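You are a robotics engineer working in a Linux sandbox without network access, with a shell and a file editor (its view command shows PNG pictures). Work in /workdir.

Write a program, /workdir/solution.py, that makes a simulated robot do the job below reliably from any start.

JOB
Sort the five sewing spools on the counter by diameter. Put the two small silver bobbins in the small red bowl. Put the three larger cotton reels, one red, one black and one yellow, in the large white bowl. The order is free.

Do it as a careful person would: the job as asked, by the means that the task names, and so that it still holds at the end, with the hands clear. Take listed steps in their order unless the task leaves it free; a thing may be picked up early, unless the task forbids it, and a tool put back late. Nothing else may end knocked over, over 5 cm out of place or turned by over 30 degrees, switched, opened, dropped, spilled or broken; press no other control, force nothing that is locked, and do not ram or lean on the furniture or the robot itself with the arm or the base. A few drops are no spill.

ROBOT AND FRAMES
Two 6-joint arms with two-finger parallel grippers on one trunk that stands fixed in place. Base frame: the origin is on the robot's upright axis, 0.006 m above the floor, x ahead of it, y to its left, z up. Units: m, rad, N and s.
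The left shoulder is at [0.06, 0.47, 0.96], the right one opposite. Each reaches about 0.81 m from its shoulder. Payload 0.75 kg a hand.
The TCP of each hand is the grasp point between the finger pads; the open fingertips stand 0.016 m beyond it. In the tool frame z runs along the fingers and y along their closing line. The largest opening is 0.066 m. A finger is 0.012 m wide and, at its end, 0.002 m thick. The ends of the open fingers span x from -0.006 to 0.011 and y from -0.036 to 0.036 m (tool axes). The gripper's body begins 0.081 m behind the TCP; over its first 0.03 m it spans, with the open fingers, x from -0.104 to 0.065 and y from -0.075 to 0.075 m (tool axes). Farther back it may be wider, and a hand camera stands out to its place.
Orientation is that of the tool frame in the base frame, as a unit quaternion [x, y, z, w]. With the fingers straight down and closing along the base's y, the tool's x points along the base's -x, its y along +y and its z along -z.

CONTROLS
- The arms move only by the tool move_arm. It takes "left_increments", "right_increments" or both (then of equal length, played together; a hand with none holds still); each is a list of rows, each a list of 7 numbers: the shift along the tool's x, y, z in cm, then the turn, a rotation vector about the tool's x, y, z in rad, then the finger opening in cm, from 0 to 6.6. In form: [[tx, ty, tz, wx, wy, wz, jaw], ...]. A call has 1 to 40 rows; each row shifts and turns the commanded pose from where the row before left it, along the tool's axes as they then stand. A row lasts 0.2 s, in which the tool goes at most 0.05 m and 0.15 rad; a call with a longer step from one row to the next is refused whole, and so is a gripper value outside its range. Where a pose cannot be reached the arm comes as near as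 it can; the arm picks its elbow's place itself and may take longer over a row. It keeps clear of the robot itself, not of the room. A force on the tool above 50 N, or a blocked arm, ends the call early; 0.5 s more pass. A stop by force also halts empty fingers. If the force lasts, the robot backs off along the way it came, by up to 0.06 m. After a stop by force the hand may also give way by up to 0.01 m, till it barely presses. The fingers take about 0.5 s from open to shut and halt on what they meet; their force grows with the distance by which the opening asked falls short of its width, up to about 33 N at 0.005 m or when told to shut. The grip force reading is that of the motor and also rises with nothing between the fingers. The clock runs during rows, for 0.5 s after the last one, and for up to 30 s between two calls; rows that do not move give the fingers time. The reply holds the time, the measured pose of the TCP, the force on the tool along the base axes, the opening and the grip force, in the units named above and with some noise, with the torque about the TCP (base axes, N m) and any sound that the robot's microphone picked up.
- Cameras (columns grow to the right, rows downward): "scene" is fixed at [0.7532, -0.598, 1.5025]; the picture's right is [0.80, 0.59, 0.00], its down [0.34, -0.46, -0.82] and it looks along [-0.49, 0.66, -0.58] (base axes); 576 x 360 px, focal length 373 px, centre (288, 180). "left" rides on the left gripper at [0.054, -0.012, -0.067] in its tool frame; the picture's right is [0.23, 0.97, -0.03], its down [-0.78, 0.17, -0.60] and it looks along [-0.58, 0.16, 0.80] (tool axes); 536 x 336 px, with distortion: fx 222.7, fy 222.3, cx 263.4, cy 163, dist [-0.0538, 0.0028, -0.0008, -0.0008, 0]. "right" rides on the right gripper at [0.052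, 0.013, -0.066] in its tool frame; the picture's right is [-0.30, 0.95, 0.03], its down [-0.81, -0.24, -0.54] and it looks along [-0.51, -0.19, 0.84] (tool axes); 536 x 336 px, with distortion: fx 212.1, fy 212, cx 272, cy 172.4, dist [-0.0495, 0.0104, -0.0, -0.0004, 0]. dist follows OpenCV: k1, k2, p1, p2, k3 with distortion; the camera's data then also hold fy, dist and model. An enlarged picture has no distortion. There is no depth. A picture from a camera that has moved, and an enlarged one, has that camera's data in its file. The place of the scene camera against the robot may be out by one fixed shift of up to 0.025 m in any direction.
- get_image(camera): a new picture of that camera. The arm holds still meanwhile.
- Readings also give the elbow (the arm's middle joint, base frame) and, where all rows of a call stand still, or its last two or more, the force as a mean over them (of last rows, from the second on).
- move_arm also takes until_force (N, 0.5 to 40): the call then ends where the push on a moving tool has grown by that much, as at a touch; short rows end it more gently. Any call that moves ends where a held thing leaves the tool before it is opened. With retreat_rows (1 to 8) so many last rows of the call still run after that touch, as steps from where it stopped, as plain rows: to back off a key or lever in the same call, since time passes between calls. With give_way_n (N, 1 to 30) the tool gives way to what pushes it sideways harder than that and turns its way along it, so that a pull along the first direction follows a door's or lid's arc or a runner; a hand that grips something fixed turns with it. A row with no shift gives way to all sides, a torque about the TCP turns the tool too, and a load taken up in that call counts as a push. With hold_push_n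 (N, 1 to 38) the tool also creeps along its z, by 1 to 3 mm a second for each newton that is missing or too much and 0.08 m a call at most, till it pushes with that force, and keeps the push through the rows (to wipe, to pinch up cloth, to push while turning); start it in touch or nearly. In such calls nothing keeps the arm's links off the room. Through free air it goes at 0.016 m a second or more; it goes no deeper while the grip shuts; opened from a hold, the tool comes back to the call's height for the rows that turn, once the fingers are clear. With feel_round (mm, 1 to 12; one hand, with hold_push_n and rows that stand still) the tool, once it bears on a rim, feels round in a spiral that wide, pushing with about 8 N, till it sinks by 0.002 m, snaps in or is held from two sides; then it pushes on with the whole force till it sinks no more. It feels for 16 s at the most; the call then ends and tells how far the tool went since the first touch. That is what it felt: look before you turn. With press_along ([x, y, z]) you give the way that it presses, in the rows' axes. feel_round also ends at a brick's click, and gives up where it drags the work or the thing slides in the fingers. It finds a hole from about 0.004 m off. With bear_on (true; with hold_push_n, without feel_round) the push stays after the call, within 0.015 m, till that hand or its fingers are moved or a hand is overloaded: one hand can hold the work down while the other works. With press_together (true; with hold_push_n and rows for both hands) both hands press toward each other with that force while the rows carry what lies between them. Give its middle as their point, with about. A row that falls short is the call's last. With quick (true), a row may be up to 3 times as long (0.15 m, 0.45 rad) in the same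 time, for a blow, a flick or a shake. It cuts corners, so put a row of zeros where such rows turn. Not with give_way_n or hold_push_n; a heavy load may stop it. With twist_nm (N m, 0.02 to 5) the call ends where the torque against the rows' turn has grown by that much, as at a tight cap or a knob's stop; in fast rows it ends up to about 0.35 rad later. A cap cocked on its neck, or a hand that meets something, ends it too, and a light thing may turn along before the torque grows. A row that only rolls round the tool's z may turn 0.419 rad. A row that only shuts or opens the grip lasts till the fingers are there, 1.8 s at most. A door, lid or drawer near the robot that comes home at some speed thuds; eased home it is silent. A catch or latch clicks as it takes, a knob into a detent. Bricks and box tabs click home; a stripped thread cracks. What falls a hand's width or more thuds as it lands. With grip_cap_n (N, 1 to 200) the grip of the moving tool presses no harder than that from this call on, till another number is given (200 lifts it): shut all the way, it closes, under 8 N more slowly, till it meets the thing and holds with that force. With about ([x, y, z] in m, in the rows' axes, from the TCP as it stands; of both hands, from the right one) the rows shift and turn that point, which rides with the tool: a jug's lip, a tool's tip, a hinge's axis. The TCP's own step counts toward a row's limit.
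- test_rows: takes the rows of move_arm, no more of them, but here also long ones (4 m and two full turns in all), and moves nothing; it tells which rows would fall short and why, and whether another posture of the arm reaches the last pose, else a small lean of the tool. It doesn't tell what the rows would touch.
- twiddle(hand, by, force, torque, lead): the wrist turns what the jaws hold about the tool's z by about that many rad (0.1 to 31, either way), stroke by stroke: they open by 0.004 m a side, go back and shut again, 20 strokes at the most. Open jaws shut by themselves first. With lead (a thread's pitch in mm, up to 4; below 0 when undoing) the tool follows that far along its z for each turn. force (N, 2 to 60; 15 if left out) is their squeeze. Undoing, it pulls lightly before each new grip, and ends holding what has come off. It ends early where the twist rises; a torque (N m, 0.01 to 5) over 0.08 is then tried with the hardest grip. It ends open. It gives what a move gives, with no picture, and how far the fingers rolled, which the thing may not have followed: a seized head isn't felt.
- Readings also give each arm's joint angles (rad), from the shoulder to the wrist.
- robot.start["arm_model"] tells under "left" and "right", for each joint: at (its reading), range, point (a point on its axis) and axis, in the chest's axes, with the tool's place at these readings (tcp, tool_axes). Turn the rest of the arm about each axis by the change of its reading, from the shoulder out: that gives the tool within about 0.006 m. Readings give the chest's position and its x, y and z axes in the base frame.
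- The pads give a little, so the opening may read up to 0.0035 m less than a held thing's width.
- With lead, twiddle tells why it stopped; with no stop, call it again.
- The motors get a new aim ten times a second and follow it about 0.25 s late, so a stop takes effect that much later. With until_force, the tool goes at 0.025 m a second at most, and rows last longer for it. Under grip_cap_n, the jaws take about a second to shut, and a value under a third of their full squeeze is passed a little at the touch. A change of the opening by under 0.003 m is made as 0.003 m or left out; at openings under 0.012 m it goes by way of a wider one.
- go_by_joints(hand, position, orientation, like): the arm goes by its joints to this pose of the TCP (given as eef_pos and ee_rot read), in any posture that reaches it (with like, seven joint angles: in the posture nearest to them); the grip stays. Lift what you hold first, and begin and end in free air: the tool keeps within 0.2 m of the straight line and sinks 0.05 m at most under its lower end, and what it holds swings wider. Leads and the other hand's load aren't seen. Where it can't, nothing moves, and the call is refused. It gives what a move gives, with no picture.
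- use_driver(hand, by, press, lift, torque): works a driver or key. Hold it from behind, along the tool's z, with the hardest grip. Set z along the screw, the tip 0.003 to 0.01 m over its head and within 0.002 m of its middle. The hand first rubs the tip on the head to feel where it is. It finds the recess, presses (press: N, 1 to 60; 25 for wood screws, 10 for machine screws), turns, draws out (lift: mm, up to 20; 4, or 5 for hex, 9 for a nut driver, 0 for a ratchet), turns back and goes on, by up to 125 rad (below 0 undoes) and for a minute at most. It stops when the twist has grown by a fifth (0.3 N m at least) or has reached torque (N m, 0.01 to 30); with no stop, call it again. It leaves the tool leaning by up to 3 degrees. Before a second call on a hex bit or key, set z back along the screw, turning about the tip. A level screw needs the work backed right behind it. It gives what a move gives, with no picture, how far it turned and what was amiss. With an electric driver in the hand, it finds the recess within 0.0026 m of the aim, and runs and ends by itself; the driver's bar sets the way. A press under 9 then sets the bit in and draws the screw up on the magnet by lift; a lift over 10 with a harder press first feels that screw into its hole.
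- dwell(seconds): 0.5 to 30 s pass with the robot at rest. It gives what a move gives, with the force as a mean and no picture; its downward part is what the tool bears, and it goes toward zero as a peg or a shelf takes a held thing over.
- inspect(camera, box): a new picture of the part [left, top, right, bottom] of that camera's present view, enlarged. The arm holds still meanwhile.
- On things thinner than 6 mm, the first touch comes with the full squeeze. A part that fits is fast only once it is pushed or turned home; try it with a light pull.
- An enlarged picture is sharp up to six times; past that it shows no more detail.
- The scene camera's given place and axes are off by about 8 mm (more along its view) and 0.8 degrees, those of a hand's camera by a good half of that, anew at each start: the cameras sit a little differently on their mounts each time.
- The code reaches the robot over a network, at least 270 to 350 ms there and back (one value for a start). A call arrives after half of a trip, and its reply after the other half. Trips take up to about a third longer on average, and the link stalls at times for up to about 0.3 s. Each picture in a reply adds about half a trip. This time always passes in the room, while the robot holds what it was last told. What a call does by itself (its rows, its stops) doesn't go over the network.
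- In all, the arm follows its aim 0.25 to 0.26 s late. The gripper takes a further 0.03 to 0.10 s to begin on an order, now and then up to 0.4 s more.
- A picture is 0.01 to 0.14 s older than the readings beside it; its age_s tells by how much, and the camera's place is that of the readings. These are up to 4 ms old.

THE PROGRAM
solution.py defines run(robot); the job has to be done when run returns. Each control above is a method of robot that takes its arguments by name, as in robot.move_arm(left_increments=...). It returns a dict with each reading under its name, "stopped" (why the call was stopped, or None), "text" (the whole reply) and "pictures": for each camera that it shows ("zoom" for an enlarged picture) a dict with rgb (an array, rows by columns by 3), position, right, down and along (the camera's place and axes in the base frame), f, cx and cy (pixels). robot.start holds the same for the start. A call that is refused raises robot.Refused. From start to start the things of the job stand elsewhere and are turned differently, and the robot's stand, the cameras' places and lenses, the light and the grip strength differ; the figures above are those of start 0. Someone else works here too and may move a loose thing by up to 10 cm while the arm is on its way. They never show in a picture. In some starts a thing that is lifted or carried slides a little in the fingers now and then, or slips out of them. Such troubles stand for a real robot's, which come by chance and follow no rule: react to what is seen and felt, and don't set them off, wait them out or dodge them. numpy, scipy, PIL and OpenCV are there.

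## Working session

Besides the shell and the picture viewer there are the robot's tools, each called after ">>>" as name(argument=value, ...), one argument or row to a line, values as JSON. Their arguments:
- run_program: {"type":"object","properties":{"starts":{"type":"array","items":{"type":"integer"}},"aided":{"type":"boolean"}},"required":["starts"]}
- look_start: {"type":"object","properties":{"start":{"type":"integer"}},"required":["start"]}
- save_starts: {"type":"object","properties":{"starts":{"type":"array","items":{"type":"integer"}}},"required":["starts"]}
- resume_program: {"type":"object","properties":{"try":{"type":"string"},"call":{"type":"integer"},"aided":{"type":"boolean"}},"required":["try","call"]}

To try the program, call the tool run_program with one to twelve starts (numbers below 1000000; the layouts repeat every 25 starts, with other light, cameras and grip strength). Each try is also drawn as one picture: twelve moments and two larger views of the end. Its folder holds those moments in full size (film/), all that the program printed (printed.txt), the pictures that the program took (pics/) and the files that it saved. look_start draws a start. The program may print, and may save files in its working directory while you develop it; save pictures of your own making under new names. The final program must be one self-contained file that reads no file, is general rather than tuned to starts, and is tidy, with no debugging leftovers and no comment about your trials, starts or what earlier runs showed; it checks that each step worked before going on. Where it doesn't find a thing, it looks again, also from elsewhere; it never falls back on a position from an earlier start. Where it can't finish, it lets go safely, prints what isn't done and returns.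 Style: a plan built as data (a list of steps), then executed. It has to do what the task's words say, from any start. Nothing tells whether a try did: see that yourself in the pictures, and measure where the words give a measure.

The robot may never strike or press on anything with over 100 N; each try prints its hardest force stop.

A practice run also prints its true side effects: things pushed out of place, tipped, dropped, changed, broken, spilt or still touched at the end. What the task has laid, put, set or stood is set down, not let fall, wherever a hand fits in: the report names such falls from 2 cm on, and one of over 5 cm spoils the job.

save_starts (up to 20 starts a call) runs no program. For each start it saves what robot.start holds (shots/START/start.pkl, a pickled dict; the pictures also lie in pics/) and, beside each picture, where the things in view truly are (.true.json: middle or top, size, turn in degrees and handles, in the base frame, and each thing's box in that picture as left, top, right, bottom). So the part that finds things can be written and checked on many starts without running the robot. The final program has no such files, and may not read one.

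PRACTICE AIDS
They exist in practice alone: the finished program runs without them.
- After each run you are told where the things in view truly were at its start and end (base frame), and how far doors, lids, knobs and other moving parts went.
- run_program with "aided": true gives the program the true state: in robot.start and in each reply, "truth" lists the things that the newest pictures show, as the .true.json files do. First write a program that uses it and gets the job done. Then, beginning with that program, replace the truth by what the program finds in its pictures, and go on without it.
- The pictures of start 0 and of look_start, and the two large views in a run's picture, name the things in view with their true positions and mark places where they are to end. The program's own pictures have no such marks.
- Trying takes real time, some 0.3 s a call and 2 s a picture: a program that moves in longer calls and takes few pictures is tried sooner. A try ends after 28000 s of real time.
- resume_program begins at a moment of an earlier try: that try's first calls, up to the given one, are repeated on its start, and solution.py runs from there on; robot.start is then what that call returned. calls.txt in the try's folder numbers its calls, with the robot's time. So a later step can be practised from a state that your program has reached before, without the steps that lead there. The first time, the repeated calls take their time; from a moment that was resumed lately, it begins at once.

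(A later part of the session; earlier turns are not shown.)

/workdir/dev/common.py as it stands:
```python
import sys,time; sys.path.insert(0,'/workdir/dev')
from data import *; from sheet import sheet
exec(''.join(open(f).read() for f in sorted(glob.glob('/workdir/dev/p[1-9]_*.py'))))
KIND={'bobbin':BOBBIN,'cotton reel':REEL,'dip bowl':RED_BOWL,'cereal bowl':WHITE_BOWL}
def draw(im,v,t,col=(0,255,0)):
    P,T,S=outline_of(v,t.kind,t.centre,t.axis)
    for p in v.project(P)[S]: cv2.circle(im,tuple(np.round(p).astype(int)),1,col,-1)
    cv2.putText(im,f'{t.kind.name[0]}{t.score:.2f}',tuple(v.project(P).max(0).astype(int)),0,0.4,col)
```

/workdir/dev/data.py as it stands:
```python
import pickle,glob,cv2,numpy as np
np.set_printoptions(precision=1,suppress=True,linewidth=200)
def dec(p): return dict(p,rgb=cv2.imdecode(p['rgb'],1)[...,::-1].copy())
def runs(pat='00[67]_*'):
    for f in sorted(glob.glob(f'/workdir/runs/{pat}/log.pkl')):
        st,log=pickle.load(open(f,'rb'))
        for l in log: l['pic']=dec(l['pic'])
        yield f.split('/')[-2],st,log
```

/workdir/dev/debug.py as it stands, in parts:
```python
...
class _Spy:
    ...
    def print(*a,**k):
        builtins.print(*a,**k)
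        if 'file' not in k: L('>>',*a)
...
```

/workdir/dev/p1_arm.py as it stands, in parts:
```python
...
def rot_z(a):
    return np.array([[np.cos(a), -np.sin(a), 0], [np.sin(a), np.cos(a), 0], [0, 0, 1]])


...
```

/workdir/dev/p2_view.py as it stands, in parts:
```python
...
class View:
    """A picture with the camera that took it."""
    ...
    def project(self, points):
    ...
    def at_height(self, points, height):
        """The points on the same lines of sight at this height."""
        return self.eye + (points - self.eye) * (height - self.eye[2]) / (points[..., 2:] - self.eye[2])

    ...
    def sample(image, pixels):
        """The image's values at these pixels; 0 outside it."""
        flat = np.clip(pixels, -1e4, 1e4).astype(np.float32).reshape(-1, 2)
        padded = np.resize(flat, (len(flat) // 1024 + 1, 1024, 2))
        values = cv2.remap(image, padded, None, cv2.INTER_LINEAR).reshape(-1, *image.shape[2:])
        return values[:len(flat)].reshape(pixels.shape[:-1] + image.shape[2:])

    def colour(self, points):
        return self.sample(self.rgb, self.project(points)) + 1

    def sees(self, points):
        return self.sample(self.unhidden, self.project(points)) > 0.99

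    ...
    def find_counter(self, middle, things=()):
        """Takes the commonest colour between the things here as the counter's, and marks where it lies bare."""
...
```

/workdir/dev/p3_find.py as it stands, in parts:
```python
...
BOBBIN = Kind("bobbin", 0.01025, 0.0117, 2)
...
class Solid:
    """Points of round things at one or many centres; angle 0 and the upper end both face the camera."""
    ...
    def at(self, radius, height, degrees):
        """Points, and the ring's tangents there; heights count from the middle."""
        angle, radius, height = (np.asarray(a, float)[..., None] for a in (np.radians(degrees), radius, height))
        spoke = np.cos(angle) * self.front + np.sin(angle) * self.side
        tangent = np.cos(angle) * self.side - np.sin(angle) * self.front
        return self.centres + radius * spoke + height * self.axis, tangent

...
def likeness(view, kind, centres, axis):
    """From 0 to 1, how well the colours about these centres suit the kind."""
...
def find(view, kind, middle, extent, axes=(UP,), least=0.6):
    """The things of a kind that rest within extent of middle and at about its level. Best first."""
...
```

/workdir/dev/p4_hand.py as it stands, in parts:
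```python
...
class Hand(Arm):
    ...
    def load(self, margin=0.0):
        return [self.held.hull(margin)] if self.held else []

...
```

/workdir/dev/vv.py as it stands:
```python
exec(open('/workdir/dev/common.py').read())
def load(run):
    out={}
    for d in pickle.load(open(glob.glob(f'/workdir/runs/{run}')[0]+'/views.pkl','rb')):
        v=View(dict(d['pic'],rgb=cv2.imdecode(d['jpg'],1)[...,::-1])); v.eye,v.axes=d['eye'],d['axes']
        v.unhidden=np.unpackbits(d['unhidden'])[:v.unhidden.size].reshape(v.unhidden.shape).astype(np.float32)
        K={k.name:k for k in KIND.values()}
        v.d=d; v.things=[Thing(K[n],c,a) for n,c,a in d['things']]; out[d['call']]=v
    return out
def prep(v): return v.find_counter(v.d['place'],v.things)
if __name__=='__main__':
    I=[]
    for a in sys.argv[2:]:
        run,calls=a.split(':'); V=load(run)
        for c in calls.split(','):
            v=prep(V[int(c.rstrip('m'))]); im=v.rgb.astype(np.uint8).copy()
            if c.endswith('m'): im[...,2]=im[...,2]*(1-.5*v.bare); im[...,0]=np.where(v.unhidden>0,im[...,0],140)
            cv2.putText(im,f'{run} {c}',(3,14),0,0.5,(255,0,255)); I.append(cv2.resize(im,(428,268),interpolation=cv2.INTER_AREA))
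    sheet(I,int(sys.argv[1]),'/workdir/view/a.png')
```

View /workdir/view/a.png

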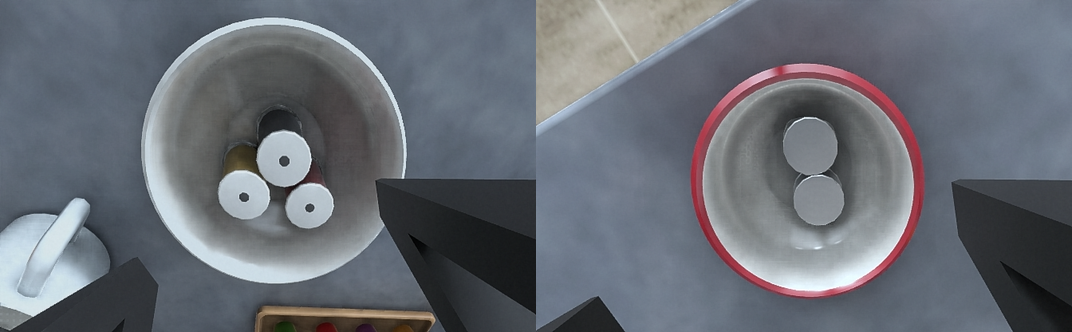

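>>> run_program(
  starts=[6000,6102,6204,6305,6407,6513,6615,6717,6820,6921,7022,7123],
)

```text
start 6000: the program ran to its end; ended at 446 s after 210 calls; force stops 0; side effects: none; picture: runs/031_start6000/film.png
truly, at the start (base frame, m): bobbin middle [0.512, -0.065, 0.91], turned 82.0 degrees; dip bowl middle [0.472, -0.277, 0.925], turned 173.0 degrees; bobbin middle [0.449, 0.059, 0.91], turned -62.0 degrees; cotton reel middle [0.622, 0.008, 0.928], turned 120.0 degrees; cereal bowl middle [0.417, 0.256, 0.934], turned 101.0 degrees; cotton reel middle [0.518, 0.229, 0.928], turned 10.0 degrees; cotton reel middle [0.533, 0.172, 0.928], turned -124.0 degrees; milk jug middle [0.603, 0.256, 0.952], turned 178.0 degrees
truly, at the end (base frame, m): bobbin middle [0.469, -0.273, 0.918], turned 66.0 degrees; dip bowl middle [0.473, -0.275, 0.925], turned 173.0 degrees; bobbin middle [0.484, -0.27, 0.917], turned -93.0 degrees; cotton reel middle [0.406, 0.276, 0.935], turned 128.0 degrees; cereal bowl middle [0.416, 0.257, 0.934], turned 101.0 degrees; cotton reel middle [0.436, 0.257, 0.935], turned 7.0 degrees; cotton reel middle [0.405, 0.237, 0.935], turned -68.0 degrees; milk jug middle [0.603, 0.256, 0.952], turned 178.0 degrees
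truly, parts that move: baking cabinet top drawer slides from 0 (shut) to 420 (open) mm: 0 at the start, 0 to 0 on the way, 0 at the end
Step set_down failed: the right arm cannot rise there.

start 6102: the program ran to its end; ended at 363 s after 175 calls; force stops 0; side effects: none; picture: runs/031_start6102/film.png
truly, at the start (base frame, m): bobbin middle [0.472, -0.137, 0.921], turned 127.0 degrees; dip bowl middle [0.347, -0.136, 0.935], turned 180.0 degrees; bobbin middle [0.467, 0.096, 0.921], turned -81.0 degrees; cotton reel middle [0.339, -0.038, 0.939], turned 38.0 degrees; cereal bowl middle [0.398, 0.271, 0.945], turned 86.0 degrees; cotton reel middle [0.53, 0.033, 0.939], turned -84.0 degrees; cotton reel middle [0.446, -0.033, 0.939], turned 131.0 degrees; orange half middle [0.586, -0.063, 0.94], turned 38.0 degrees; fruit board middle [0.618, -0.038, 0.919], turned 38.0 degrees; milk jug middle [0.592, 0.278, 0.963], turned -167.0 degrees; small water jug middle [0.636, -0.192, 0.95], turned -147.0 degrees; egg middle [0.615, -0.28, 0.951], turned 76.0 degrees; orange half middle [0.65, -0.014, 0.94], turned 38.0 degrees
truly, at the end (base frame, m): bobbin middle [0.355, -0.123, 0.928], turned 137.0 degrees; dip bowl middle [0.348, -0.132, 0.935], turned -179.0 degrees; bobbin middle [0.343, -0.14, 0.928], turned -105.0 degrees; cotton reel middle [0.418, 0.273, 0.946], turned 71.0 degrees; cereal bowl middle [0.398, 0.271, 0.945], turned 86.0 degrees; cotton reel middle [0.387, 0.291, 0.946], turned -100.0 degrees; cotton reel middle [0.386, 0.256, 0.946], turned -160.0 degrees; egg middle [0.592, -0.384, 0.951], turned 177.0 degrees; batter jug middle [0.602, -0.575, 0.965], turned 117.0 degrees; egg middle [0.603, -0.332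, 0.951], turned 127.0 degrees; milk jug middle [0.592, 0.278, 0.963], turned -167.0 degrees; egg middle [0.615, -0.28, 0.951], turned 76.0 degrees; egg tray middle [0.63, -0.339, 0.923], turned -102.0 degrees; egg middle [0.656, -0.344, 0.952], turned -82.0 degrees
truly, parts that move: baking cabinet top drawer slides from 0 (shut) to 420 (open) mm: 0 at the start, 0 to 0 on the way, 0 at the end

start 6204: the program ran to its end; ended at 299 s after 150 calls; force stops 0; side effects: none; picture: runs/031_start6204/film.png
truly, at the start (base frame, m): bobbin middle [0.443, -0.234, 0.926], turned -9.0 degrees; dip bowl middle [0.485, -0.401, 0.94], turned 108.0 degrees; bobbin middle [0.458, -0.12, 0.926], turned 101.0 degrees; cotton reel middle [0.68, -0.158, 0.944], turned 97.0 degrees; cereal bowl middle [0.548, 0.035, 0.949], turned 91.0 degrees; cotton reel middle [0.533, -0.117, 0.944], turned 53.0 degrees; cotton reel middle [0.603, -0.219, 0.944], turned -43.0 degrees
truly, at the end (base frame, m): bobbin middle [0.499, -0.4, 0.933], turned -33.0 degrees; dip bowl middle [0.487, -0.401, 0.94], turned 107.0 degrees; bobbin middle [0.484, -0.4, 0.934], turned 85.0 degrees; cotton reel middle [0.562, 0.019, 0.951], turned 130.0 degrees; cereal bowl middle [0.548, 0.035, 0.949], turned 91.0 degrees; cotton reel middle [0.527, 0.047, 0.951], turned 80.0 degrees; cotton reel middle [0.556, 0.055, 0.951], turned -9.0 degrees; egg middle [0.614, -0.543, 0.956], turned 142.0 degrees; egg middle [0.653, -0.507, 0.956], turned 92.0 degrees; egg tray middle [0.671, -0.528, 0.928], turned -137.0 degrees; egg middle [0.692, -0.471, 0.956], turned 40.0 degrees
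truly, parts that move: baking cabinet top drawer slides from 0 (shut) to 420 (open) mm: 83.8 at the start, 83.8 to 83.8 on the way, 83.8 at the end

start 6305: the program ran to its end; ended at 789 s after 343 calls; force stops 0; side effects: none; picture: runs/031_start6305/film.png
truly, at the start (base frame, m): bobbin middle [0.546, -0.151, 0.92], turned -5.0 degrees; dip bowl middle [0.587, -0.241, 0.935], turned -101.0 degrees; bobbin middle [0.49, 0.095, 0.92], turned -127.0 degrees; cotton reel middle [0.684, -0.083, 0.938], turned -42.0 degrees; cereal bowl middle [0.517, 0.214, 0.944], turned -178.0 degrees; cotton reel middle [0.592, 0.078, 0.938], turned -163.0 degrees; cotton reel middle [0.641, -0.152, 0.938], turned 63.0 degrees
truly, at the end (base frame, m): bobbin middle [0.603, -0.237, 0.927], turned 5.0 degrees; dip bowl middle [0.591, -0.241, 0.935], turned -101.0 degrees; bobbin middle [0.589, -0.244, 0.928], turned 29.0 degrees; cotton reel middle [0.506, 0.233, 0.945], turned -40.0 degrees; cereal bowl middle [0.517, 0.214, 0.944], turned -178.0 degrees; cotton reel middle [0.508, 0.198, 0.945], turned -124.0 degrees; cotton reel middle [0.537, 0.215, 0.945], turned 111.0 degrees
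truly, parts that move: baking cabinet top drawer slides from 0 (shut) to 420 (open) mm: 0 at the start, 0 to 0 on the way, 0 at the end
Step pick failed: the bobbin is not where it was thought to be.
Step pick failed: the bobbin is not where it was thought to be.
Step pick failed: the bobbin is not where it was thought to be.
Step pick failed: the bobbin is not where it was thought to be.
Step pick failed: the bobbin is not where it was thought to be.
Step pick failed: the bobbin is not where it was thought to be.
Step pick failed: the bobbin is not where it was thought to be.
Step pick failed: the bobbin is not where it was thought to be.
Step pick failed: the bobbin is not where it was thought to be.
Step pick failed: the right hand missed the bobbin.

start 6407: the program ran to its end; ended at 498 s after 232 calls; force stops 0; side effects: none; picture: runs/031_start6407/film.png
truly, at the start (base frame, m): bobbin middle [0.323, -0.096, 0.906], turned 3.0 degrees; dip bowl middle [0.408, -0.345, 0.921], turned 173.0 degrees; bobbin middle [0.495, 0.027, 0.906], turned -93.0 degrees; cotton reel middle [0.517, -0.086, 0.925], turned -111.0 degrees; cereal bowl middle [0.463, 0.157, 0.93], turned 1.0 degrees; cotton reel middle [0.473, -0.158, 0.925], turned 79.0 degrees; cotton reel middle [0.537, -0.024, 0.925], turned 11.0 degrees; small water jug middle [0.595, -0.232, 0.936], turned 167.0 degrees; mild pod middle [0.633, 0.456, 0.919], turned 87.0 degrees; intense pod middle [0.63, 0.41, 0.919], turned 127.0 degrees; decaf pod middle [0.628, 0.364, 0.919], turned 167.0 degrees; single origin pod middle [0.625, 0.318, 0.919], turned -153.0 degrees; egg middle [0.555, -0.477, 0.937], turned 129.0 degrees; orange half middle [0.654, -0.075, 0.925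], turned 70.0 degrees; pod tray middle [0.652, 0.386, 0.906], turned -93.0 degrees; mild pod middle [0.679, 0.453, 0.919], turned -113.0 degrees
truly, at the end (base frame, m): bobbin middle [0.401, -0.345, 0.913], turned 7.0 degrees; dip bowl middle [0.41, -0.344, 0.921], turned 173.0 degrees; bobbin middle [0.423, -0.339, 0.913], turned -89.0 degrees; cotton reel middle [0.45, 0.141, 0.932], turned -32.0 degrees; cereal bowl middle [0.463, 0.157, 0.93], turned 1.0 degrees; cotton reel middle [0.481, 0.153, 0.931], turned 135.0 degrees; cotton reel middle [0.457, 0.172, 0.931], turned 34.0 degrees; egg middle [0.555, -0.477, 0.937], turned 129.0 degrees; egg middle [0.601, -0.45, 0.937], turned 79.0 degrees; egg middle [0.628, -0.498, 0.937], turned -130.0 degrees; egg tray middle [0.614, -0.475, 0.908], turned -150.0 degrees; mild pod middle [0.633, 0.456, 0.919], turned 87.0 degrees; intense pod middle [0.63, 0.41, 0.919], turned 127.0 degrees; egg middle [0.648, -0.425, 0.936], turned 27.0 degrees; decaf pod middle [0.628, 0.364, 0.919], turned 167.0 degrees; batter jug middle [0.615, -0.647, 0.951], turned 117.0 degrees
truly, parts that move: baking cabinet top drawer slides from 0 (shut) to 420 (open) mm: 0 at the start, 0 to 0 on the way, 0 at the end

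start 6513: the program ran to its end; ended at 308 s after 155 calls; force stops 0; side effects: none; picture: runs/031_start6513/film.png
truly, at the start (base frame, m): bobbin middle [0.3, 0.033, 0.919], turned -55.0 degrees; dip bowl middle [0.392, -0.166, 0.933], turned 25.0 degrees; bobbin middle [0.472, -0.068, 0.919], turned -97.0 degrees; cotton reel middle [0.422, -0.004, 0.937], turned 51.0 degrees; cereal bowl middle [0.355, 0.198, 0.942], turned -5.0 degrees; cotton reel middle [0.529, 0.04, 0.937], turned -104.0 degrees; cotton reel middle [0.448, 0.042, 0.937], turned 92.0 degrees; milk jug middle [0.538, 0.199, 0.96], turned 162.0 degrees; orange half middle [0.639, -0.054, 0.938], turned 78.0 degrees
truly, at the end (base frame, m): bobbin middle [0.406, -0.154, 0.926], turned -79.0 degrees; dip bowl middle [0.396, -0.164, 0.933], turned 25.0 degrees; bobbin middle [0.39, -0.17, 0.926], turned -97.0 degrees; cotton reel middle [0.338, 0.184, 0.944], turned 86.0 degrees; cereal bowl middle [0.356, 0.198, 0.942], turned -5.0 degrees; cotton reel middle [0.351, 0.22, 0.944], turned -148.0 degrees; cotton reel middle [0.379, 0.192, 0.944], turned 129.0 degrees; intense pod middle [0.539, 0.491, 0.932], turned 136.0 degrees; mild pod middle [0.534, 0.536, 0.932], turned 96.0 degrees; decaf pod middle [0.544, 0.445, 0.932], turned 176.0 degrees; single origin pod middle [0.549, 0.399, 0.932], turned -144.0 degrees; pod tray middle [0.564, 0.47, 0.919], turned -84.0 degrees; intense pod middle [0.585, 0.496, 0.932], turned -64.0 degrees; mild pod middle [0.58, 0.541, 0.932], turned -104.0 degrees; decaf pod middle [0.59, 0.45, 0.932], turned -24.0 degrees; single origin pod middle [0.595, 0.404, 0.932], turned 16.0 degrees
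truly, parts that move: baking cabinet top drawer slides from 0 (shut) to 420 (open) mm: 0 at the start, 0 to 0 on the way, 0 at the end
Step pick failed: a better look has ruled out one bobbin.

start 6615: the program ran to its end; ended at 434 s after 199 calls; force stops 0; side effects: none; picture: runs/031_start6615/film.png
truly, at the start (base frame, m): bobbin middle [0.597, -0.179, 0.906], turned 81.0 degrees; dip bowl middle [0.548, -0.289, 0.921], turned -155.0 degrees; bobbin middle [0.405, -0.009, 0.906], turned 53.0 degrees; cotton reel middle [0.457, 0.008, 0.924], turned 93.0 degrees; cereal bowl middle [0.468, 0.198, 0.93], turned 105.0 degrees; cotton reel middle [0.474, -0.114, 0.924], turned -3.0 degrees; cotton reel middle [0.587, -0.025, 0.924], turned -100.0 degrees
truly, at the end (base frame, m): bobbin middle [0.544, -0.283, 0.914], turned 56.0 degrees; dip bowl middle [0.549, -0.288, 0.921], turned -155.0 degrees; bobbin middle [0.562, -0.283, 0.913], turned 11.0 degrees; cotton reel middle [0.457, 0.18, 0.931], turned -144.0 degrees; cereal bowl middle [0.468, 0.198, 0.93], turned 105.0 degrees; cotton reel middle [0.488, 0.197, 0.931], turned 46.0 degrees; cotton reel middle [0.459, 0.219, 0.931], turned -81.0 degrees; egg middle [0.67, -0.498, 0.937], turned 180.0 degrees; egg middle [0.679, -0.446, 0.936], turned 130.0 degrees; egg middle [0.688, -0.394, 0.936], turned 78.0 degrees
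truly, parts that move: baking cabinet top drawer slides from 0 (shut) to 420 (open) mm: 39.3 at the start, 39.3 to 39.3 on the way, 39.3 at the end
Step pick failed: the cotton reel has been moved.

start 6717: the program ran to its end; ended at 370 s after 174 calls; force stops 0; side effects: none; picture: runs/031_start6717/film.png
truly, at the start (base frame, m): bobbin middle [0.492, -0.033, 0.914], turned -121.0 degrees; dip bowl middle [0.451, -0.237, 0.929], turned 5.0 degrees; bobbin middle [0.466, 0.067, 0.914], turned 151.0 degrees; cotton reel middle [0.661, 0.157, 0.933], turned 170.0 degrees; cereal bowl middle [0.438, 0.26, 0.938], turned 109.0 degrees; cotton reel middle [0.532, 0.117, 0.933], turned -10.0 degrees; cotton reel middle [0.427, 0.089, 0.933], turned 102.0 degrees; small water jug middle [0.627, -0.119, 0.944], turned 148.0 degrees; orange half middle [0.642, -0.012, 0.933], turned 66.0 degrees; milk jug middle [0.668, 0.27, 0.956], turned -148.0 degrees; egg middle [0.625, -0.272, 0.944], turned 83.0 degrees
truly, at the end (base frame, m): bobbin middle [0.438, -0.243, 0.921], turned -132.0 degrees; dip bowl middle [0.446, -0.237, 0.929], turned 16.0 degrees; bobbin middle [0.456, -0.232, 0.921], turned 134.0 degrees; cotton reel middle [0.426, 0.278, 0.94], turned 139.0 degrees; cereal bowl middle [0.438, 0.26, 0.938], turned 109.0 degrees; cotton reel middle [0.427, 0.241, 0.94], turned 39.0 degrees; cotton reel middle [0.46, 0.259, 0.94], turned 135.0 degrees; batter jug middle [0.601, -0.544, 0.959], turned 115.0 degrees; egg middle [0.615, -0.378, 0.945], turned -176.0 degrees; egg middle [0.62, -0.325, 0.945], turned 134.0 degrees; egg middle [0.625, -0.272, 0.944], turned 83.0 degrees; egg tray middle [0.647, -0.328, 0.916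], turned -95.0 degrees
truly, parts that move: baking cabinet top drawer slides from 0 (shut) to 420 (open) mm: 0 at the start, 0 to 0 on the way, 0 at the end; milk frother start button slides from 0 (shut) to 2 (open) mm: -0 at the start, -0 to -0 on the way, -0 at the end

start 6820: the program ran to its end; ended at 337 s after 168 calls; force stops 0; side effects: none; picture: runs/031_start6820/film.png
truly, at the start (base frame, m): bobbin middle [0.39, 0.033, 0.908], turned -105.0 degrees; dip bowl middle [0.453, -0.093, 0.923], turned -173.0 degrees; bobbin middle [0.439, 0.107, 0.908], turned 18.0 degrees; cotton reel middle [0.539, 0.07, 0.926], turned -5.0 degrees; cereal bowl middle [0.378, 0.289, 0.932], turned 97.0 degrees; cotton reel middle [0.435, 0.042, 0.926], turned 139.0 degrees; cotton reel middle [0.595, 0.2, 0.926], turned 1.0 degrees; egg middle [0.541, -0.364, 0.939], turned -132.0 degrees; batter jug middle [0.58, -0.524, 0.952], turned 114.0 degrees; egg tray middle [0.529, -0.34, 0.91], turned -152.0 degrees; egg middle [0.588, -0.34, 0.939], turned 178.0 degrees; milk jug middle [0.644, 0.326, 0.95], turned -173.0 degrees
truly, at the end (base frame, m): bobbin middle [0.448, -0.097, 0.915], turned -132.0 degrees; dip bowl middle [0.455, -0.092, 0.923], turned -173.0 degrees; bobbin middle [0.464, -0.083, 0.915], turned -6.0 degrees; cotton reel middle [0.372, 0.303, 0.933], turned -26.0 degrees; cereal bowl middle [0.379, 0.289, 0.932], turned 97.0 degrees; cotton reel middle [0.4, 0.289, 0.933], turned 160.0 degrees; cotton reel middle [0.371, 0.27, 0.933], turned 39.0 degrees; egg middle [0.541, -0.364, 0.939], turned -132.0 degrees; batter jug middle [0.58, -0.524, 0.952], turned 114.0 degrees; egg tray middle [0.529, -0.34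, 0.91], turned -152.0 degrees; egg middle [0.588, -0.34, 0.939], turned 178.0 degrees; single origin pod middle [0.632, 0.439, 0.921], turned -156.0 degrees; decaf pod middle [0.637, 0.485, 0.921], turned 164.0 degrees; intense pod middle [0.641, 0.531, 0.921], turned 124.0 degrees; mild pod middle [0.646, 0.576, 0.921], turned 84.0 degrees; milk jug middle [0.644, 0.326, 0.95], turned -173.0 degrees
truly, parts that move: milk frother start button slides from 0 (shut) to 2 (open) mm: -0 at the start, -0 to -0 on the way, -0 at the end; baking cabinet top drawer slides from 0 (shut) to 420 (open) mm: 0 at the start, 0 to 0 on the way, 0 at the end

start 6921: the program ran to its end; ended at 332 s after 148 calls; force stops 0; side effects: none; picture: runs/031_start6921/film.png
truly, at the start (base frame, m): bobbin middle [0.297, 0.123, 0.926], turned -147.0 degrees; dip bowl middle [0.36, -0.059, 0.94], turned -90.0 degrees; bobbin middle [0.279, 0.171, 0.926], turned -137.0 degrees; cotton reel middle [0.455, 0.213, 0.944], turned -138.0 degrees; cereal bowl middle [0.334, 0.384, 0.949], turned -104.0 degrees; cotton reel middle [0.435, 0.105, 0.944], turned -173.0 degrees; cotton reel middle [0.404, 0.262, 0.944], turned 97.0 degrees; milk jug middle [0.565, 0.347, 0.967], turned -126.0 degrees; single origin pod middle [0.506, 0.571, 0.939], turned -147.0 degrees; decaf pod middle [0.504, 0.617, 0.939], turned 173.0 degrees; orange half middle [0.585, 0.197, 0.945], turned 70.0 degrees; single origin pod middle [0.552, 0.573, 0.939], turned 13.0 degrees; batter jug middle [0.67, -0.404, 0.97], turned 126.0 degrees; fruit board middle [0.571, 0.159, 0.924], turned 70.0 degrees; orange half middle [0.558, 0.121, 0.945], turned 70.0 degrees; intense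 pod middle [0.502, 0.663, 0.939], turned 133.0 degrees
truly, at the end (base frame, m): bobbin middle [0.371, -0.076, 0.945], turned -152.0 degrees; dip bowl middle [0.366, -0.067, 0.94], turned -101.0 degrees; bobbin middle [0.37, -0.076, 0.933], turned -153.0 degrees; cotton reel middle [0.325, 0.364, 0.951], turned -79.0 degrees; cereal bowl middle [0.334, 0.384, 0.949], turned -104.0 degrees; cotton reel middle [0.319, 0.397, 0.951], turned -175.0 degrees; cotton reel middle [0.353, 0.389, 0.951], turned 128.0 degrees; single origin pod middle [0.506, 0.571, 0.939], turned -147.0 degrees; decaf pod middle [0.504, 0.617, 0.939], turned 173.0 degrees; single origin pod middle [0.552, 0.573, 0.939], turned 13.0 degrees; intense pod middle [0.502, 0.663, 0.939], turned 133.0 degrees; milk jug middle [0.565, 0.347, 0.967], turned -126.0 degrees; decaf pod middle [0.55, 0.619, 0.939], turned -27.0 degrees; pod tray middle [0.526, 0.641, 0.926], turned -87.0 degrees; mild pod middle [0.5, 0.709, 0.939], turned 93.0 degrees; intense pod middle [0.548, 0.665, 0.939], turned -67.0 degrees
truly, parts that move: baking cabinet top drawer slides from 0 (shut) to 420 (open) mm: 0 at the start, 0 to 0 on the way, 0 at the end
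Step pick failed: the cotton reel is not where it was thought to be.

start 7022: the program ran to its end; ended at 471 s after 219 calls; force stops 0; side effects: none; picture: runs/031_start7022/film.png
truly, at the start (base frame, m): bobbin middle [0.46, -0.191, 0.909], turned 96.0 degrees; dip bowl middle [0.41, -0.303, 0.923], turned -102.0 degrees; bobbin middle [0.569, 0.105, 0.909], turned -113.0 degrees; cotton reel middle [0.572, -0.009, 0.927], turned 15.0 degrees; cereal bowl middle [0.45, 0.352, 0.932], turned 30.0 degrees; cotton reel middle [0.552, -0.049, 0.927], turned 149.0 degrees; cotton reel middle [0.338, 0.04, 0.927], turned -179.0 degrees; small water jug middle [0.597, -0.251, 0.938], turned -168.0 degrees; milk jug middle [0.616, 0.208, 0.95], turned -129.0 degrees; egg middle [0.526, -0.382, 0.939], turned 131.0 degrees; egg middle [0.566, -0.345, 0.94], turned -76.0 degrees
truly, at the end (base frame, m): bobbin middle [0.421, -0.296, 0.916], turned 86.0 degrees; dip bowl middle [0.41, -0.302, 0.923], turned -102.0 degrees; bobbin middle [0.403, -0.306, 0.916], turned 145.0 degrees; cotton reel middle [0.434, 0.366, 0.934], turned 74.0 degrees; cereal bowl middle [0.45, 0.352, 0.932], turned 30.0 degrees; cotton reel middle [0.444, 0.331, 0.934], turned -116.0 degrees; cotton reel middle [0.468, 0.355, 0.934], turned -121.0 degrees; egg middle [0.526, -0.382, 0.939], turned 131.0 degrees; egg middle [0.563, -0.42, 0.939], turned -177.0 degrees; egg middle [0.566, -0.345, 0.94], turned -76.0 degrees; egg middle [0.599, -0.459, 0.939], turned -127.0 degrees; egg middle [0.602, -0.383, 0.94], turned -26.0 degrees; egg tray middle [0.583, -0.402, 0.911], turned -46.0 degrees; batter jug middle [0.596, -0.588, 0.953], turned 115.0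 degrees; decaf pod middle [0.648, 0.421, 0.922], turned 165.0 degrees; intense pod middle [0.652, 0.467, 0.922], turned 125.0 degrees
truly, parts that move: baking cabinet top drawer slides from 0 (shut) to 420 (open) mm: 0 at the start, 0 to 0 on the way, 0 at the end

start 7123: the program ran to its end; ended at 448 s after 199 calls; force stops 0; side effects: none; picture: runs/031_start7123/film.png
truly, at the start (base frame, m): bobbin middle [0.486, -0.172, 0.915], turned 156.0 degrees; dip bowl middle [0.491, -0.278, 0.929], turned -39.0 degrees; bobbin middle [0.464, -0.091, 0.915], turned -141.0 degrees; cotton reel middle [0.559, -0.187, 0.933], turned -115.0 degrees; cereal bowl middle [0.478, 0.135, 0.939], turned 76.0 degrees; cotton reel middle [0.551, -0.054, 0.933], turned 6.0 degrees; cotton reel middle [0.478, -0.039, 0.933], turned 89.0 degrees; milk jug middle [0.653, 0.075, 0.957], turned 172.0 degrees; orange half middle [0.669, -0.198, 0.934], turned 54.0 degrees
truly, at the end (base frame, m): bobbin middle [0.485, -0.284, 0.922], turned 117.0 degrees; dip bowl middle [0.491, -0.278, 0.929], turned -39.0 degrees; bobbin middle [0.501, -0.27, 0.922], turned 179.0 degrees; cotton reel middle [0.501, 0.13, 0.94], turned -36.0 degrees; cereal bowl middle [0.478, 0.135, 0.939], turned 76.0 degrees; cotton reel middle [0.472, 0.157, 0.94], turned 5.0 degrees; cotton reel middle [0.462, 0.119, 0.94], turned 156.0 degrees; egg middle [0.618, -0.541, 0.945], turned 154.0 degrees; mild pod middle [0.614, 0.355, 0.928], turned 137.0 degrees; egg middle [0.649, -0.498, 0.945], turned 104.0 degrees; fridge door middle [0.45, 0.849, 1.261], turned to 0.0 degrees (shut 0.0, open 112.0); mild pod middle [0.646, 0.388, 0.928], turned -63.0 degrees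; egg middle [0.68, -0.455, 0.945], turned 52.0 degrees; intense pod middle [0.648, 0.323, 0.928], turned 177.0 degrees; egg tray middle [0.671, -0.514, 0.917], turned -126.0 degrees; egg middle [0.693, -0.53, 0.946], turned -106.0 degrees
truly, parts that move: fridge door turns from 0 (shut) to 112 (open) degrees: 0 at the start, 0 to 0 on the way, 0 at the end; baking cabinet top drawer slides from 0 (shut) to 420 (open) mm: 0 at the start, 0 to 0 on the way, 0 at the end
Step pick failed: the cotton reel is not where it was thought to be.
```

>>> run_program(
  starts=[7224],
)

```text
start 7224: the program ran to its end; ended at 446 s after 206 calls; force stops 0; side effects: none; picture: runs/032_start7224/film.png
truly, at the start (base frame, m): bobbin middle [0.459, -0.049, 0.921], turned -61.0 degrees; dip bowl middle [0.551, -0.207, 0.936], turned -49.0 degrees; bobbin middle [0.428, 0.188, 0.921], turned 169.0 degrees; cotton reel middle [0.559, -0.037, 0.939], turned 23.0 degrees; cereal bowl middle [0.519, 0.376, 0.945], turned -8.0 degrees; cotton reel middle [0.464, 0.068, 0.939], turned 134.0 degrees; cotton reel middle [0.611, 0.041, 0.939], turned -130.0 degrees
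truly, at the end (base frame, m): bobbin middle [0.549, -0.204, 0.929], turned -57.0 degrees; dip bowl middle [0.553, -0.204, 0.936], turned -47.0 degrees; bobbin middle [0.563, -0.198, 0.928], turned 130.0 degrees; cotton reel middle [0.512, 0.356, 0.946], turned 109.0 degrees; cereal bowl middle [0.519, 0.376, 0.945], turned -8.0 degrees; cotton reel middle [0.537, 0.383, 0.946], turned -177.0 degrees; cotton reel middle [0.503, 0.392, 0.946], turned -164.0 degrees; intense pod middle [0.624, 0.496, 0.934], turned 149.0 degrees; decaf pod middle [0.639, 0.453, 0.934], turned -171.0 degrees; single origin pod middle [0.654, 0.41, 0.934], turned -131.0 degrees; pod tray middle [0.653, 0.482, 0.921], turned -71.0 degrees; egg middle [0.669, -0.402, 0.952], turned -162.0 degrees; egg middle [0.662, -0.349, 0.951], turned 148.0 degrees; egg middle [0.654, -0.296, 0.951], turned 96.0 degrees
truly, parts that move: baking cabinet top drawer slides from 0 (shut) to 420 (open) mm: 74.7 at the start, 74.7 to 74.7 on the way, 74.7 at the end
```

View /workdir/runs/031_start6305/film.png

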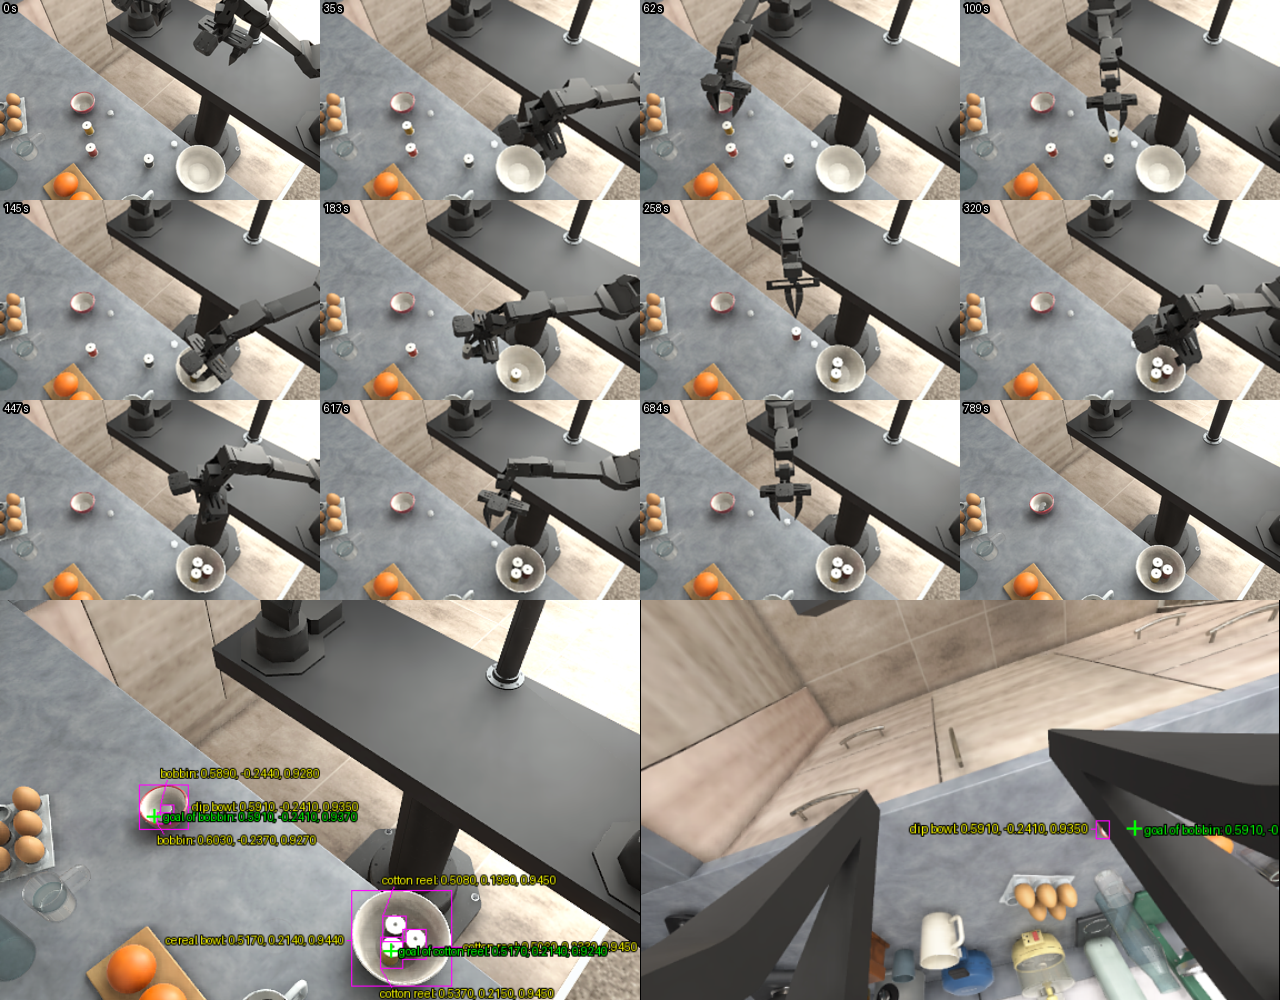

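```bash
cd /workdir; ls runs/031_start6305/pics | grep png | tr '\n' ' '; python3 - <<'E'
import cv2,numpy as np,glob
fs=[f for f in sorted(glob.glob('runs/031_start6305/pics/*_zoom.png'))]
fs=fs[-48:]
ims=[]
for f in fs:
    im=cv2.resize(cv2.imread(f),(214,134)); cv2.putText(im,f.split('/')[-1][:3],(3,14),0,0.5,(0,255,255),1); ims.append(im)
cv2.imwrite('view/a.png',np.vstack([np.hstack(ims[i:i+6]) for i in range(0,48,6)]))
E
```

```text
000_left.png 000_right.png 000_scene.png 004_scene.png 005_zoom.png 006_zoom.png 008_zoom.png 009_zoom.png 012_right.png 013_zoom.png 014_zoom.png 019_left.png 020_zoom.png 021_zoom.png 025_right.png 029_right.png 030_zoom.png 033_right.png 034_zoom.png 044_right.png 046_right.png 049_right.png 063_left.png 064_zoom.png 066_left.png 067_zoom.png 076_left.png 078_zoom.png 089_left.png 090_zoom.png 091_zoom.png 094_left.png 095_zoom.png 097_left.png 098_zoom.png 107_left.png 108_zoom.png 117_left.png 118_zoom.png 119_zoom.png 123_right.png 124_zoom.png 126_right.png 127_zoom.png 136_right.png 148_left.png 149_zoom.png 152_left.png 153_zoom.png 161_left.png 162_zoom.png 163_zoom.png 165_left.png 166_zoom.png 176_left.png 177_zoom.png 178_zoom.png 182_left.png 183_zoom.png 188_left.png 189_zoom.png 190_zoom.png 194_left.png 197_left.png 198_zoom.png 201_left.png 202_zoom.png 203_zoom.png 208_left.png 210_left.png 211_zoom.png 215_left.png 216_zoom.png 217_zoom.png 221_left.png 225_left.png 226_zoom.png 229_left.png 230_zoom.png 231_zoom.png 236_left.png 238_left.png 239_zoom.png 242_left.png 243_zoom.png 244_zoom.png 249_left.png 251_left.png 252_zoom.png 255_left.png 256_zoom.png 257_zoom.png 262_left.png 265_left.png 266_zoom.png 270_left.png 271_zoom.png 272_zoom.png 276_left.png 278_left.png 279_zoom.png 283_left.png 284_zoom.png 285_zoom.png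 289_left.png 291_left.png 292_zoom.png 296_left.png 297_zoom.png 298_zoom.png 302_left.png 305_left.png 306_zoom.png 310_left.png 311_zoom.png 318_left.png 328_right.png 329_zoom.png 331_right.png 332_zoom.png 342_right.png 343_zoom.png 345_right.png 346_zoom.png 353_right.png 354_zoom.png 364_right.png 365_zoom.png 366_zoom.png 368_right.png 369_zoom.png 371_right.png 372_zoom.png 380_right.png 381_zoom.png 391_right.png 392_zoom.png 393_zoom.png 
```

View /workdir/view/a.png

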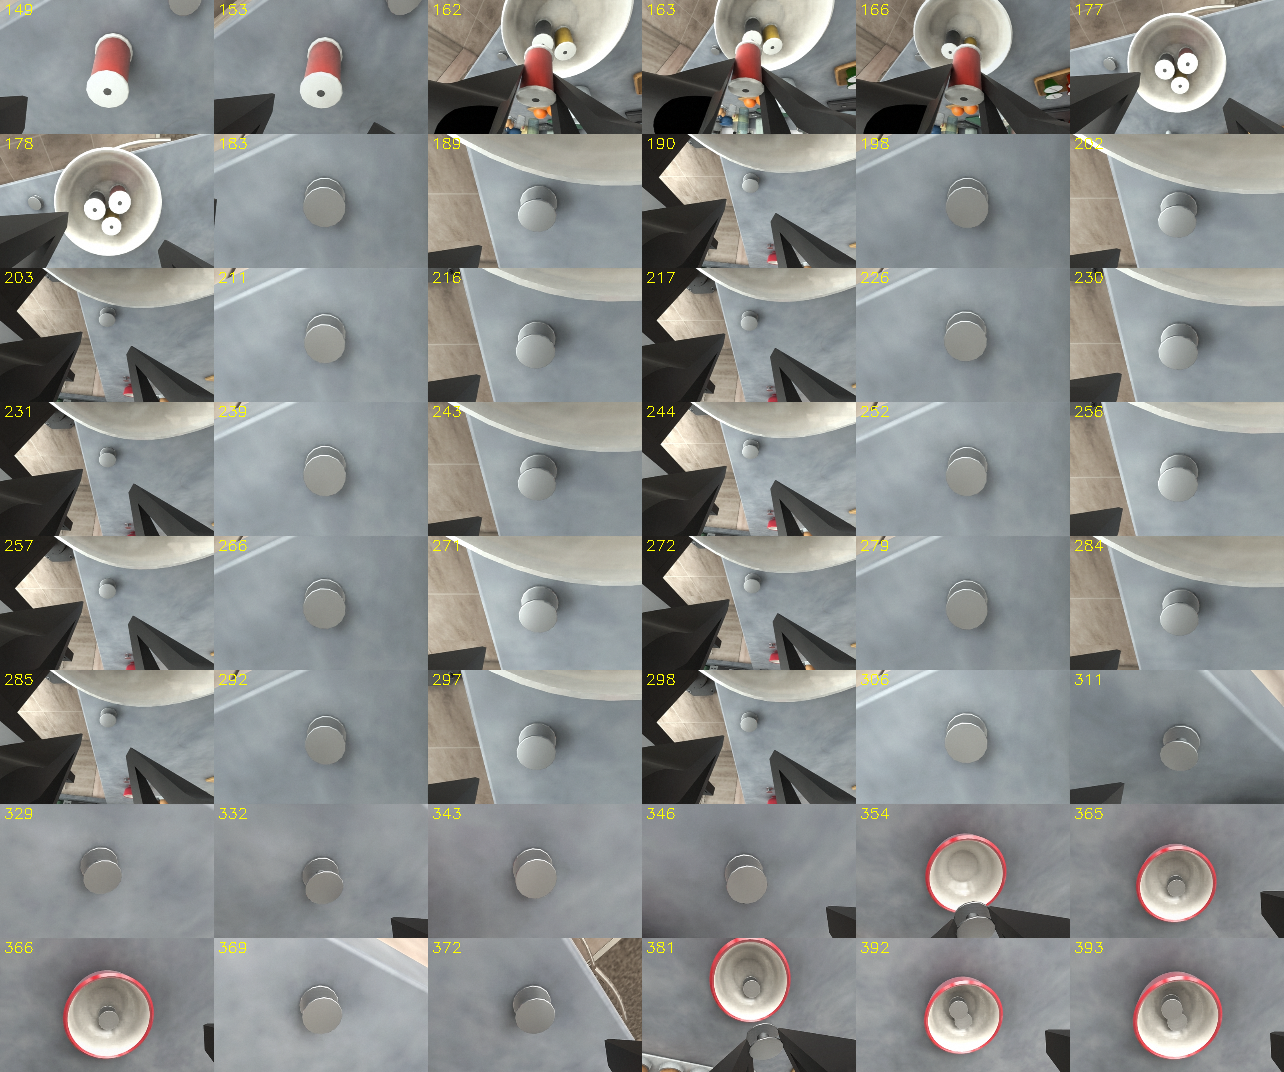

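```bash
cd /workdir; cat runs/031_start6305/pics/189_zoom.json; echo; cat > dev/t_sheen.py <<'E'
from common import *
import json
np.set_printoptions(precision=2)
for n in ('183','189','202','216','230','243','256','271','284','297','311'):
    d='/workdir/runs/031_start6305/pics/'+n+'_zoom'
    p=json.load(open(d+'.json')); p['rgb']=cv2.imread(d+'.png')[...,::-1]
    v=View(p); ray=v.axes@np.r_[(v.size/2-v.centre)/v.focal,1]
    best=[]
    for lev in (0.905,0.914,0.923):
        place=v.at_height(v.eye+ray,lev+0.006); place[2]=lev
        v.find_counter(place)
        best+=find(v,BOBBIN,place,0.02,least=0.0)
    if not best: print(n,'none',v.grey); continue
    t=max(best,key=lambda t:t.score); solid=Solid(t.centre,t.axis,v.eye); ring=np.arange(0,360,45)
    face=np.log(v.colour(solid.at(0.62*BOBBIN.radius,BOBBIN.height/2,ring)[0])/v.grey)
    around=t.centre+0.026*np.array([rot_z(a)[:,0] for a in np.radians(ring)])
    print(n,f'score {t.score:.2f} like {likeness(v,BOBBIN,t.centre,t.axis):.2f}',v.grey,face.mean(1),'dev %.3f'%np.abs(face.mean(1)-face.mean()).mean(),'calm',v.sample(v.calm,v.project(around)),v.sees(around)*1)
E
python3 dev/t_sheen.py; cat dev/t_det.py | head -50
```

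```text
{"position": [0.5055, 0.1839, 1.0266], "right": [0.9922, -0.0734, -0.1009], "down": [0.0504, -0.5035, 0.8626], "along": [-0.1141, -0.8609, -0.4959], "f": 572.5, "cx": 240.8, "cy": 428.6, "age_s": 0.094}
183 score 0.91 like 1.00 [140.15 148.44 152.06] [-0.   -0.02 -0.05 -0.07 -0.07 -0.03 -0.02 -0.01] dev 0.020 calm [1. 1. 1. 1. 1. 1. 1. 1.] [1 1 1 1 1 1 1 1]
189 score 0.45 like 0.55 [155.06 156.08 156.5 ] [ 0.04  0.17  0.21  0.09 -0.03 -0.1  -0.11 -0.06] dev 0.101 calm [1. 1. 1. 1. 1. 1. 1. 1.] [1 1 1 1 1 1 1 1]
202 score 0.43 like 0.51 [158.15 158.66 158.21] [ 0.04  0.15  0.2   0.09 -0.05 -0.11 -0.12 -0.07] dev 0.104 calm [1. 1. 1. 1. 1. 1. 1. 1.] [1 1 1 1 1 1 1 1]
216 score 0.40 like 0.47 [143.68 150.22 152.14] [ 0.05  0.19  0.24  0.14 -0.   -0.09 -0.1  -0.05] dev 0.108 calm [1. 1. 1. 1. 1. 1. 1. 1.] [1 1 1 1 1 1 1 1]
230 score 0.45 like 0.54 [153.04 157.81 158.63] [ 0.06  0.17  0.21  0.13 -0.01 -0.09 -0.09 -0.07] dev 0.102 calm [1. 1. 1. 1. 1. 1. 1. 1.] [1 1 1 1 1 1 1 1]
243 score 0.41 like 0.49 [149.41 149.92 149.9 ] [ 0.04  0.18  0.21  0.12 -0.02 -0.11 -0.1  -0.06] dev 0.106 calm [1. 1. 1. 1. 1. 1. 1. 1.] [1 1 1 1 1 1 1 1]
256 score 0.41 like 0.48 [152.53 159.18 161.97] [ 0.07  0.2   0.24  0.14 -0.   -0.07 -0.1  -0.04] dev 0.107 calm [1. 1. 1. 1. 1. 1. 1. 1.] [1 1 1 1 1 1 1 1]
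271 score 0.37 like 0.44 [166.92 167.78 167.62] [ 0.05  0.19  0.22  0.12 -0.03 -0.11 -0.1  -0.07] dev 0.111 calm [1. 1. 1. 1. 1. 1. 1. 1.] [1 1 1 1 1 1 1 1]
284 score 0.40 like 0.48 [150.86 151.05 151.61] [ 0.03  0.16  0.2   0.09 -0.06 -0.13 -0.1  -0.09] dev 0.107 calm [1. 1. 1. 1. 1. 1. 1. 1.] [1 1 1 1 1 1 1 1]
297 score 0.45 like 0.52 [145.68 152.77 154.25] [ 0.06  0.19  0.24  0.14  0.   -0.07 -0.08 -0.04] dev 0.103 calm [1. 1. 1. 1. 1. 1. 1. 1.] [1 1 1 1 1 1 1 1]
311 score 0.82 like 1.00 [119.79 126.81 128.95] [ 0.05  0.05  0.06  0.06  0.03 -0.02  0.02  0.02] dev 0.023 calm [1. 1. 1. 1. 1. 1. 1. 1.] [1 1 1 1 1 1 1 1]
exec(open('/workdir/dev/vv.py').read().split("if __name__")[0])
from multiprocessing import Pool
import os
def do(run):
    out=[]
    for c,v in load(run).items():
        by=v.d['by']; tag='bowl' if 'count_in' in by else 'glance' if 'glance' in by else 'zoom' if 'examine' in by else 'tile'
        if tag not in TAGS or (tag=='tile' and v.focal[0]<520): continue
        prep(v); pl=v.d['place'].copy(); ext={'bowl':.043,'glance':.2,'zoom':.06,'tile':.42}[tag]
        if tag=='bowl': v.crowded=True; v.bare[:]=0; pl[2]+=.007
        F=find_spools(v,pl,ext,LY,0.4); T=[t for t in v.d['truth'] if t['name'] in('bobbin','cotton reel')]; used=[]
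        B=[t for t in v.d['truth'] if 'bowl' in t['name']]
        for t in T:
            k=KIND[t['name']]; C=np.array(t['centre']); up=not 45<t['tilt']<135; inb=any(apart(C,b['centre'])<.05 for b in B)
            m=sorted([f for f in F if f.kind is k and f.upright==up and apart(f.centre,C)<(.05 if tag=='tile' else .016 if tag=='bowl' else .028)],key=lambda f:apart(f.centre,C)); used+=m
            if apart(C,pl)<ext-.015 and C[2]<pl[2]+.045 and (tag=='bowl')==inb and (tag=='bowl' or v.sees(Thing(k,C,UP).hull(.002)).all()):
                out.append((tag,k.name,up,True,m[0].score if m else 0,f'{run}:{c}'))
        out+=[(tag,f.kind.name,f.upright,False,f.score,f'{run}:{c}') for f in F if f not in used]
    return out
TAGS=os.environ.get('T','bowl zoom').split(); LY=(REEL,BOBBIN) if os.environ.get('LY') else ()
if __name__=='__main__':
    R=[f.split('/')[-2] for p in sys.argv[1:] for f in sorted(glob.glob(f'/workdir/runs/{p}/views.pkl'))]
    with Pool(2) as p: O=sum(p.map(do,R,1),[])
    for key in sorted({o[:4] for o in O}):
        S=sorted([o[4:] for o in O if o[:4]==key],reverse=not key[3])
        print(key[0],key[1][:3],'up' if key[2] else 'LYING','true' if key[3] else 'FALSE',len(S),'med %.2f'%np.median([s[0] for s in S]),' '.join(f"{s:.2f}({w.replace('_start','s')})" for s,w in S[:5]),[round(100*s) for s,_ in S[5:12]])
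```

```bash
cd /workdir; (T="bowl zoom tile glance" timeout 570 python3 dev/t_det.py '023_*' '028_*' 2>&1 | cut -c1-250)
```

```text
bowl bob up FALSE 10 med 0.46 0.51(023s49:13) 0.50(023s46:10) 0.48(028s2985:68) 0.47(023s60:13) 0.47(023s40:10) [46, 44, 41, 41, 41]
bowl bob up true 42 med 0.92 0.43(023s44:189) 0.69(028s2985:143) 0.78(023s49:223) 0.81(028s610:156) 0.81(023s49:223) [82, 83, 85, 86, 86, 88, 89]
bowl cot up true 84 med 0.98 0.95(023s45:64) 0.95(023s45:64) 0.96(023s45:94) 0.96(023s45:94) 0.96(023s43:44) [96, 96, 97, 97, 97, 97, 97]
glance bob up FALSE 181 med 0.44 0.63(023s40:171) 0.62(023s43:20) 0.61(023s43:116) 0.61(023s43:126) 0.60(023s49:17) [59, 57, 57, 57, 55, 54, 54]
glance bob up true 194 med 0.81 0.00(023s48:115) 0.00(023s49:115) 0.00(023s49:117) 0.44(023s30:129) 0.47(023s48:68) [48, 49, 50, 51, 53, 53, 53]
glance cot up true 181 med 0.89 0.00(023s30:24) 0.00(023s30:58) 0.72(023s49:35) 0.78(023s44:70) 0.78(023s49:30) [79, 79, 79, 80, 80, 81, 81]
tile bob up FALSE 64 med 0.44 0.69(028s610:7) 0.62(028s610:5) 0.62(028s610:5) 0.58(028s610:4) 0.54(023s43:7) [52, 52, 51, 50, 50, 49, 49]
tile bob up true 47 med 0.77 0.00(023s40:4) 0.00(023s43:5) 0.00(028s610:4) 0.00(028s610:5) 0.00(028s610:5) [0, 58, 60, 62, 64, 68, 68]
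tile cot up FALSE 6 med 0.94 0.95(028s610:5) 0.95(028s610:4) 0.94(028s610:5) 0.94(028s610:5) 0.93(023s43:5) [93]
tile cot up true 53 med 0.89 0.00(023s43:5) 0.00(023s43:5) 0.00(028s610:4) 0.00(028s610:5) 0.00(028s610:5) [0, 82, 83, 83, 84, 84, 86]
zoom bob up FALSE 8 med 0.44 0.57(028s2985:132) 0.48(023s49:139) 0.47(023s49:12) 0.46(023s40:9) 0.43(023s49:183) [42, 41, 40]
zoom bob up true 76 med 0.90 0.80(023s48:147) 0.80(023s48:173) 0.81(023s30:207) 0.81(023s49:155) 0.82(023s30:156) [83, 83, 84, 84, 84, 84, 85]
zoom cot up true 104 med 0.94 0.83(023s71:22) 0.85(023s89:79) 0.85(023s49:33) 0.86(023s43:52) 0.86(023s49:108) [88, 89, 89, 89, 89, 89, 89]
```

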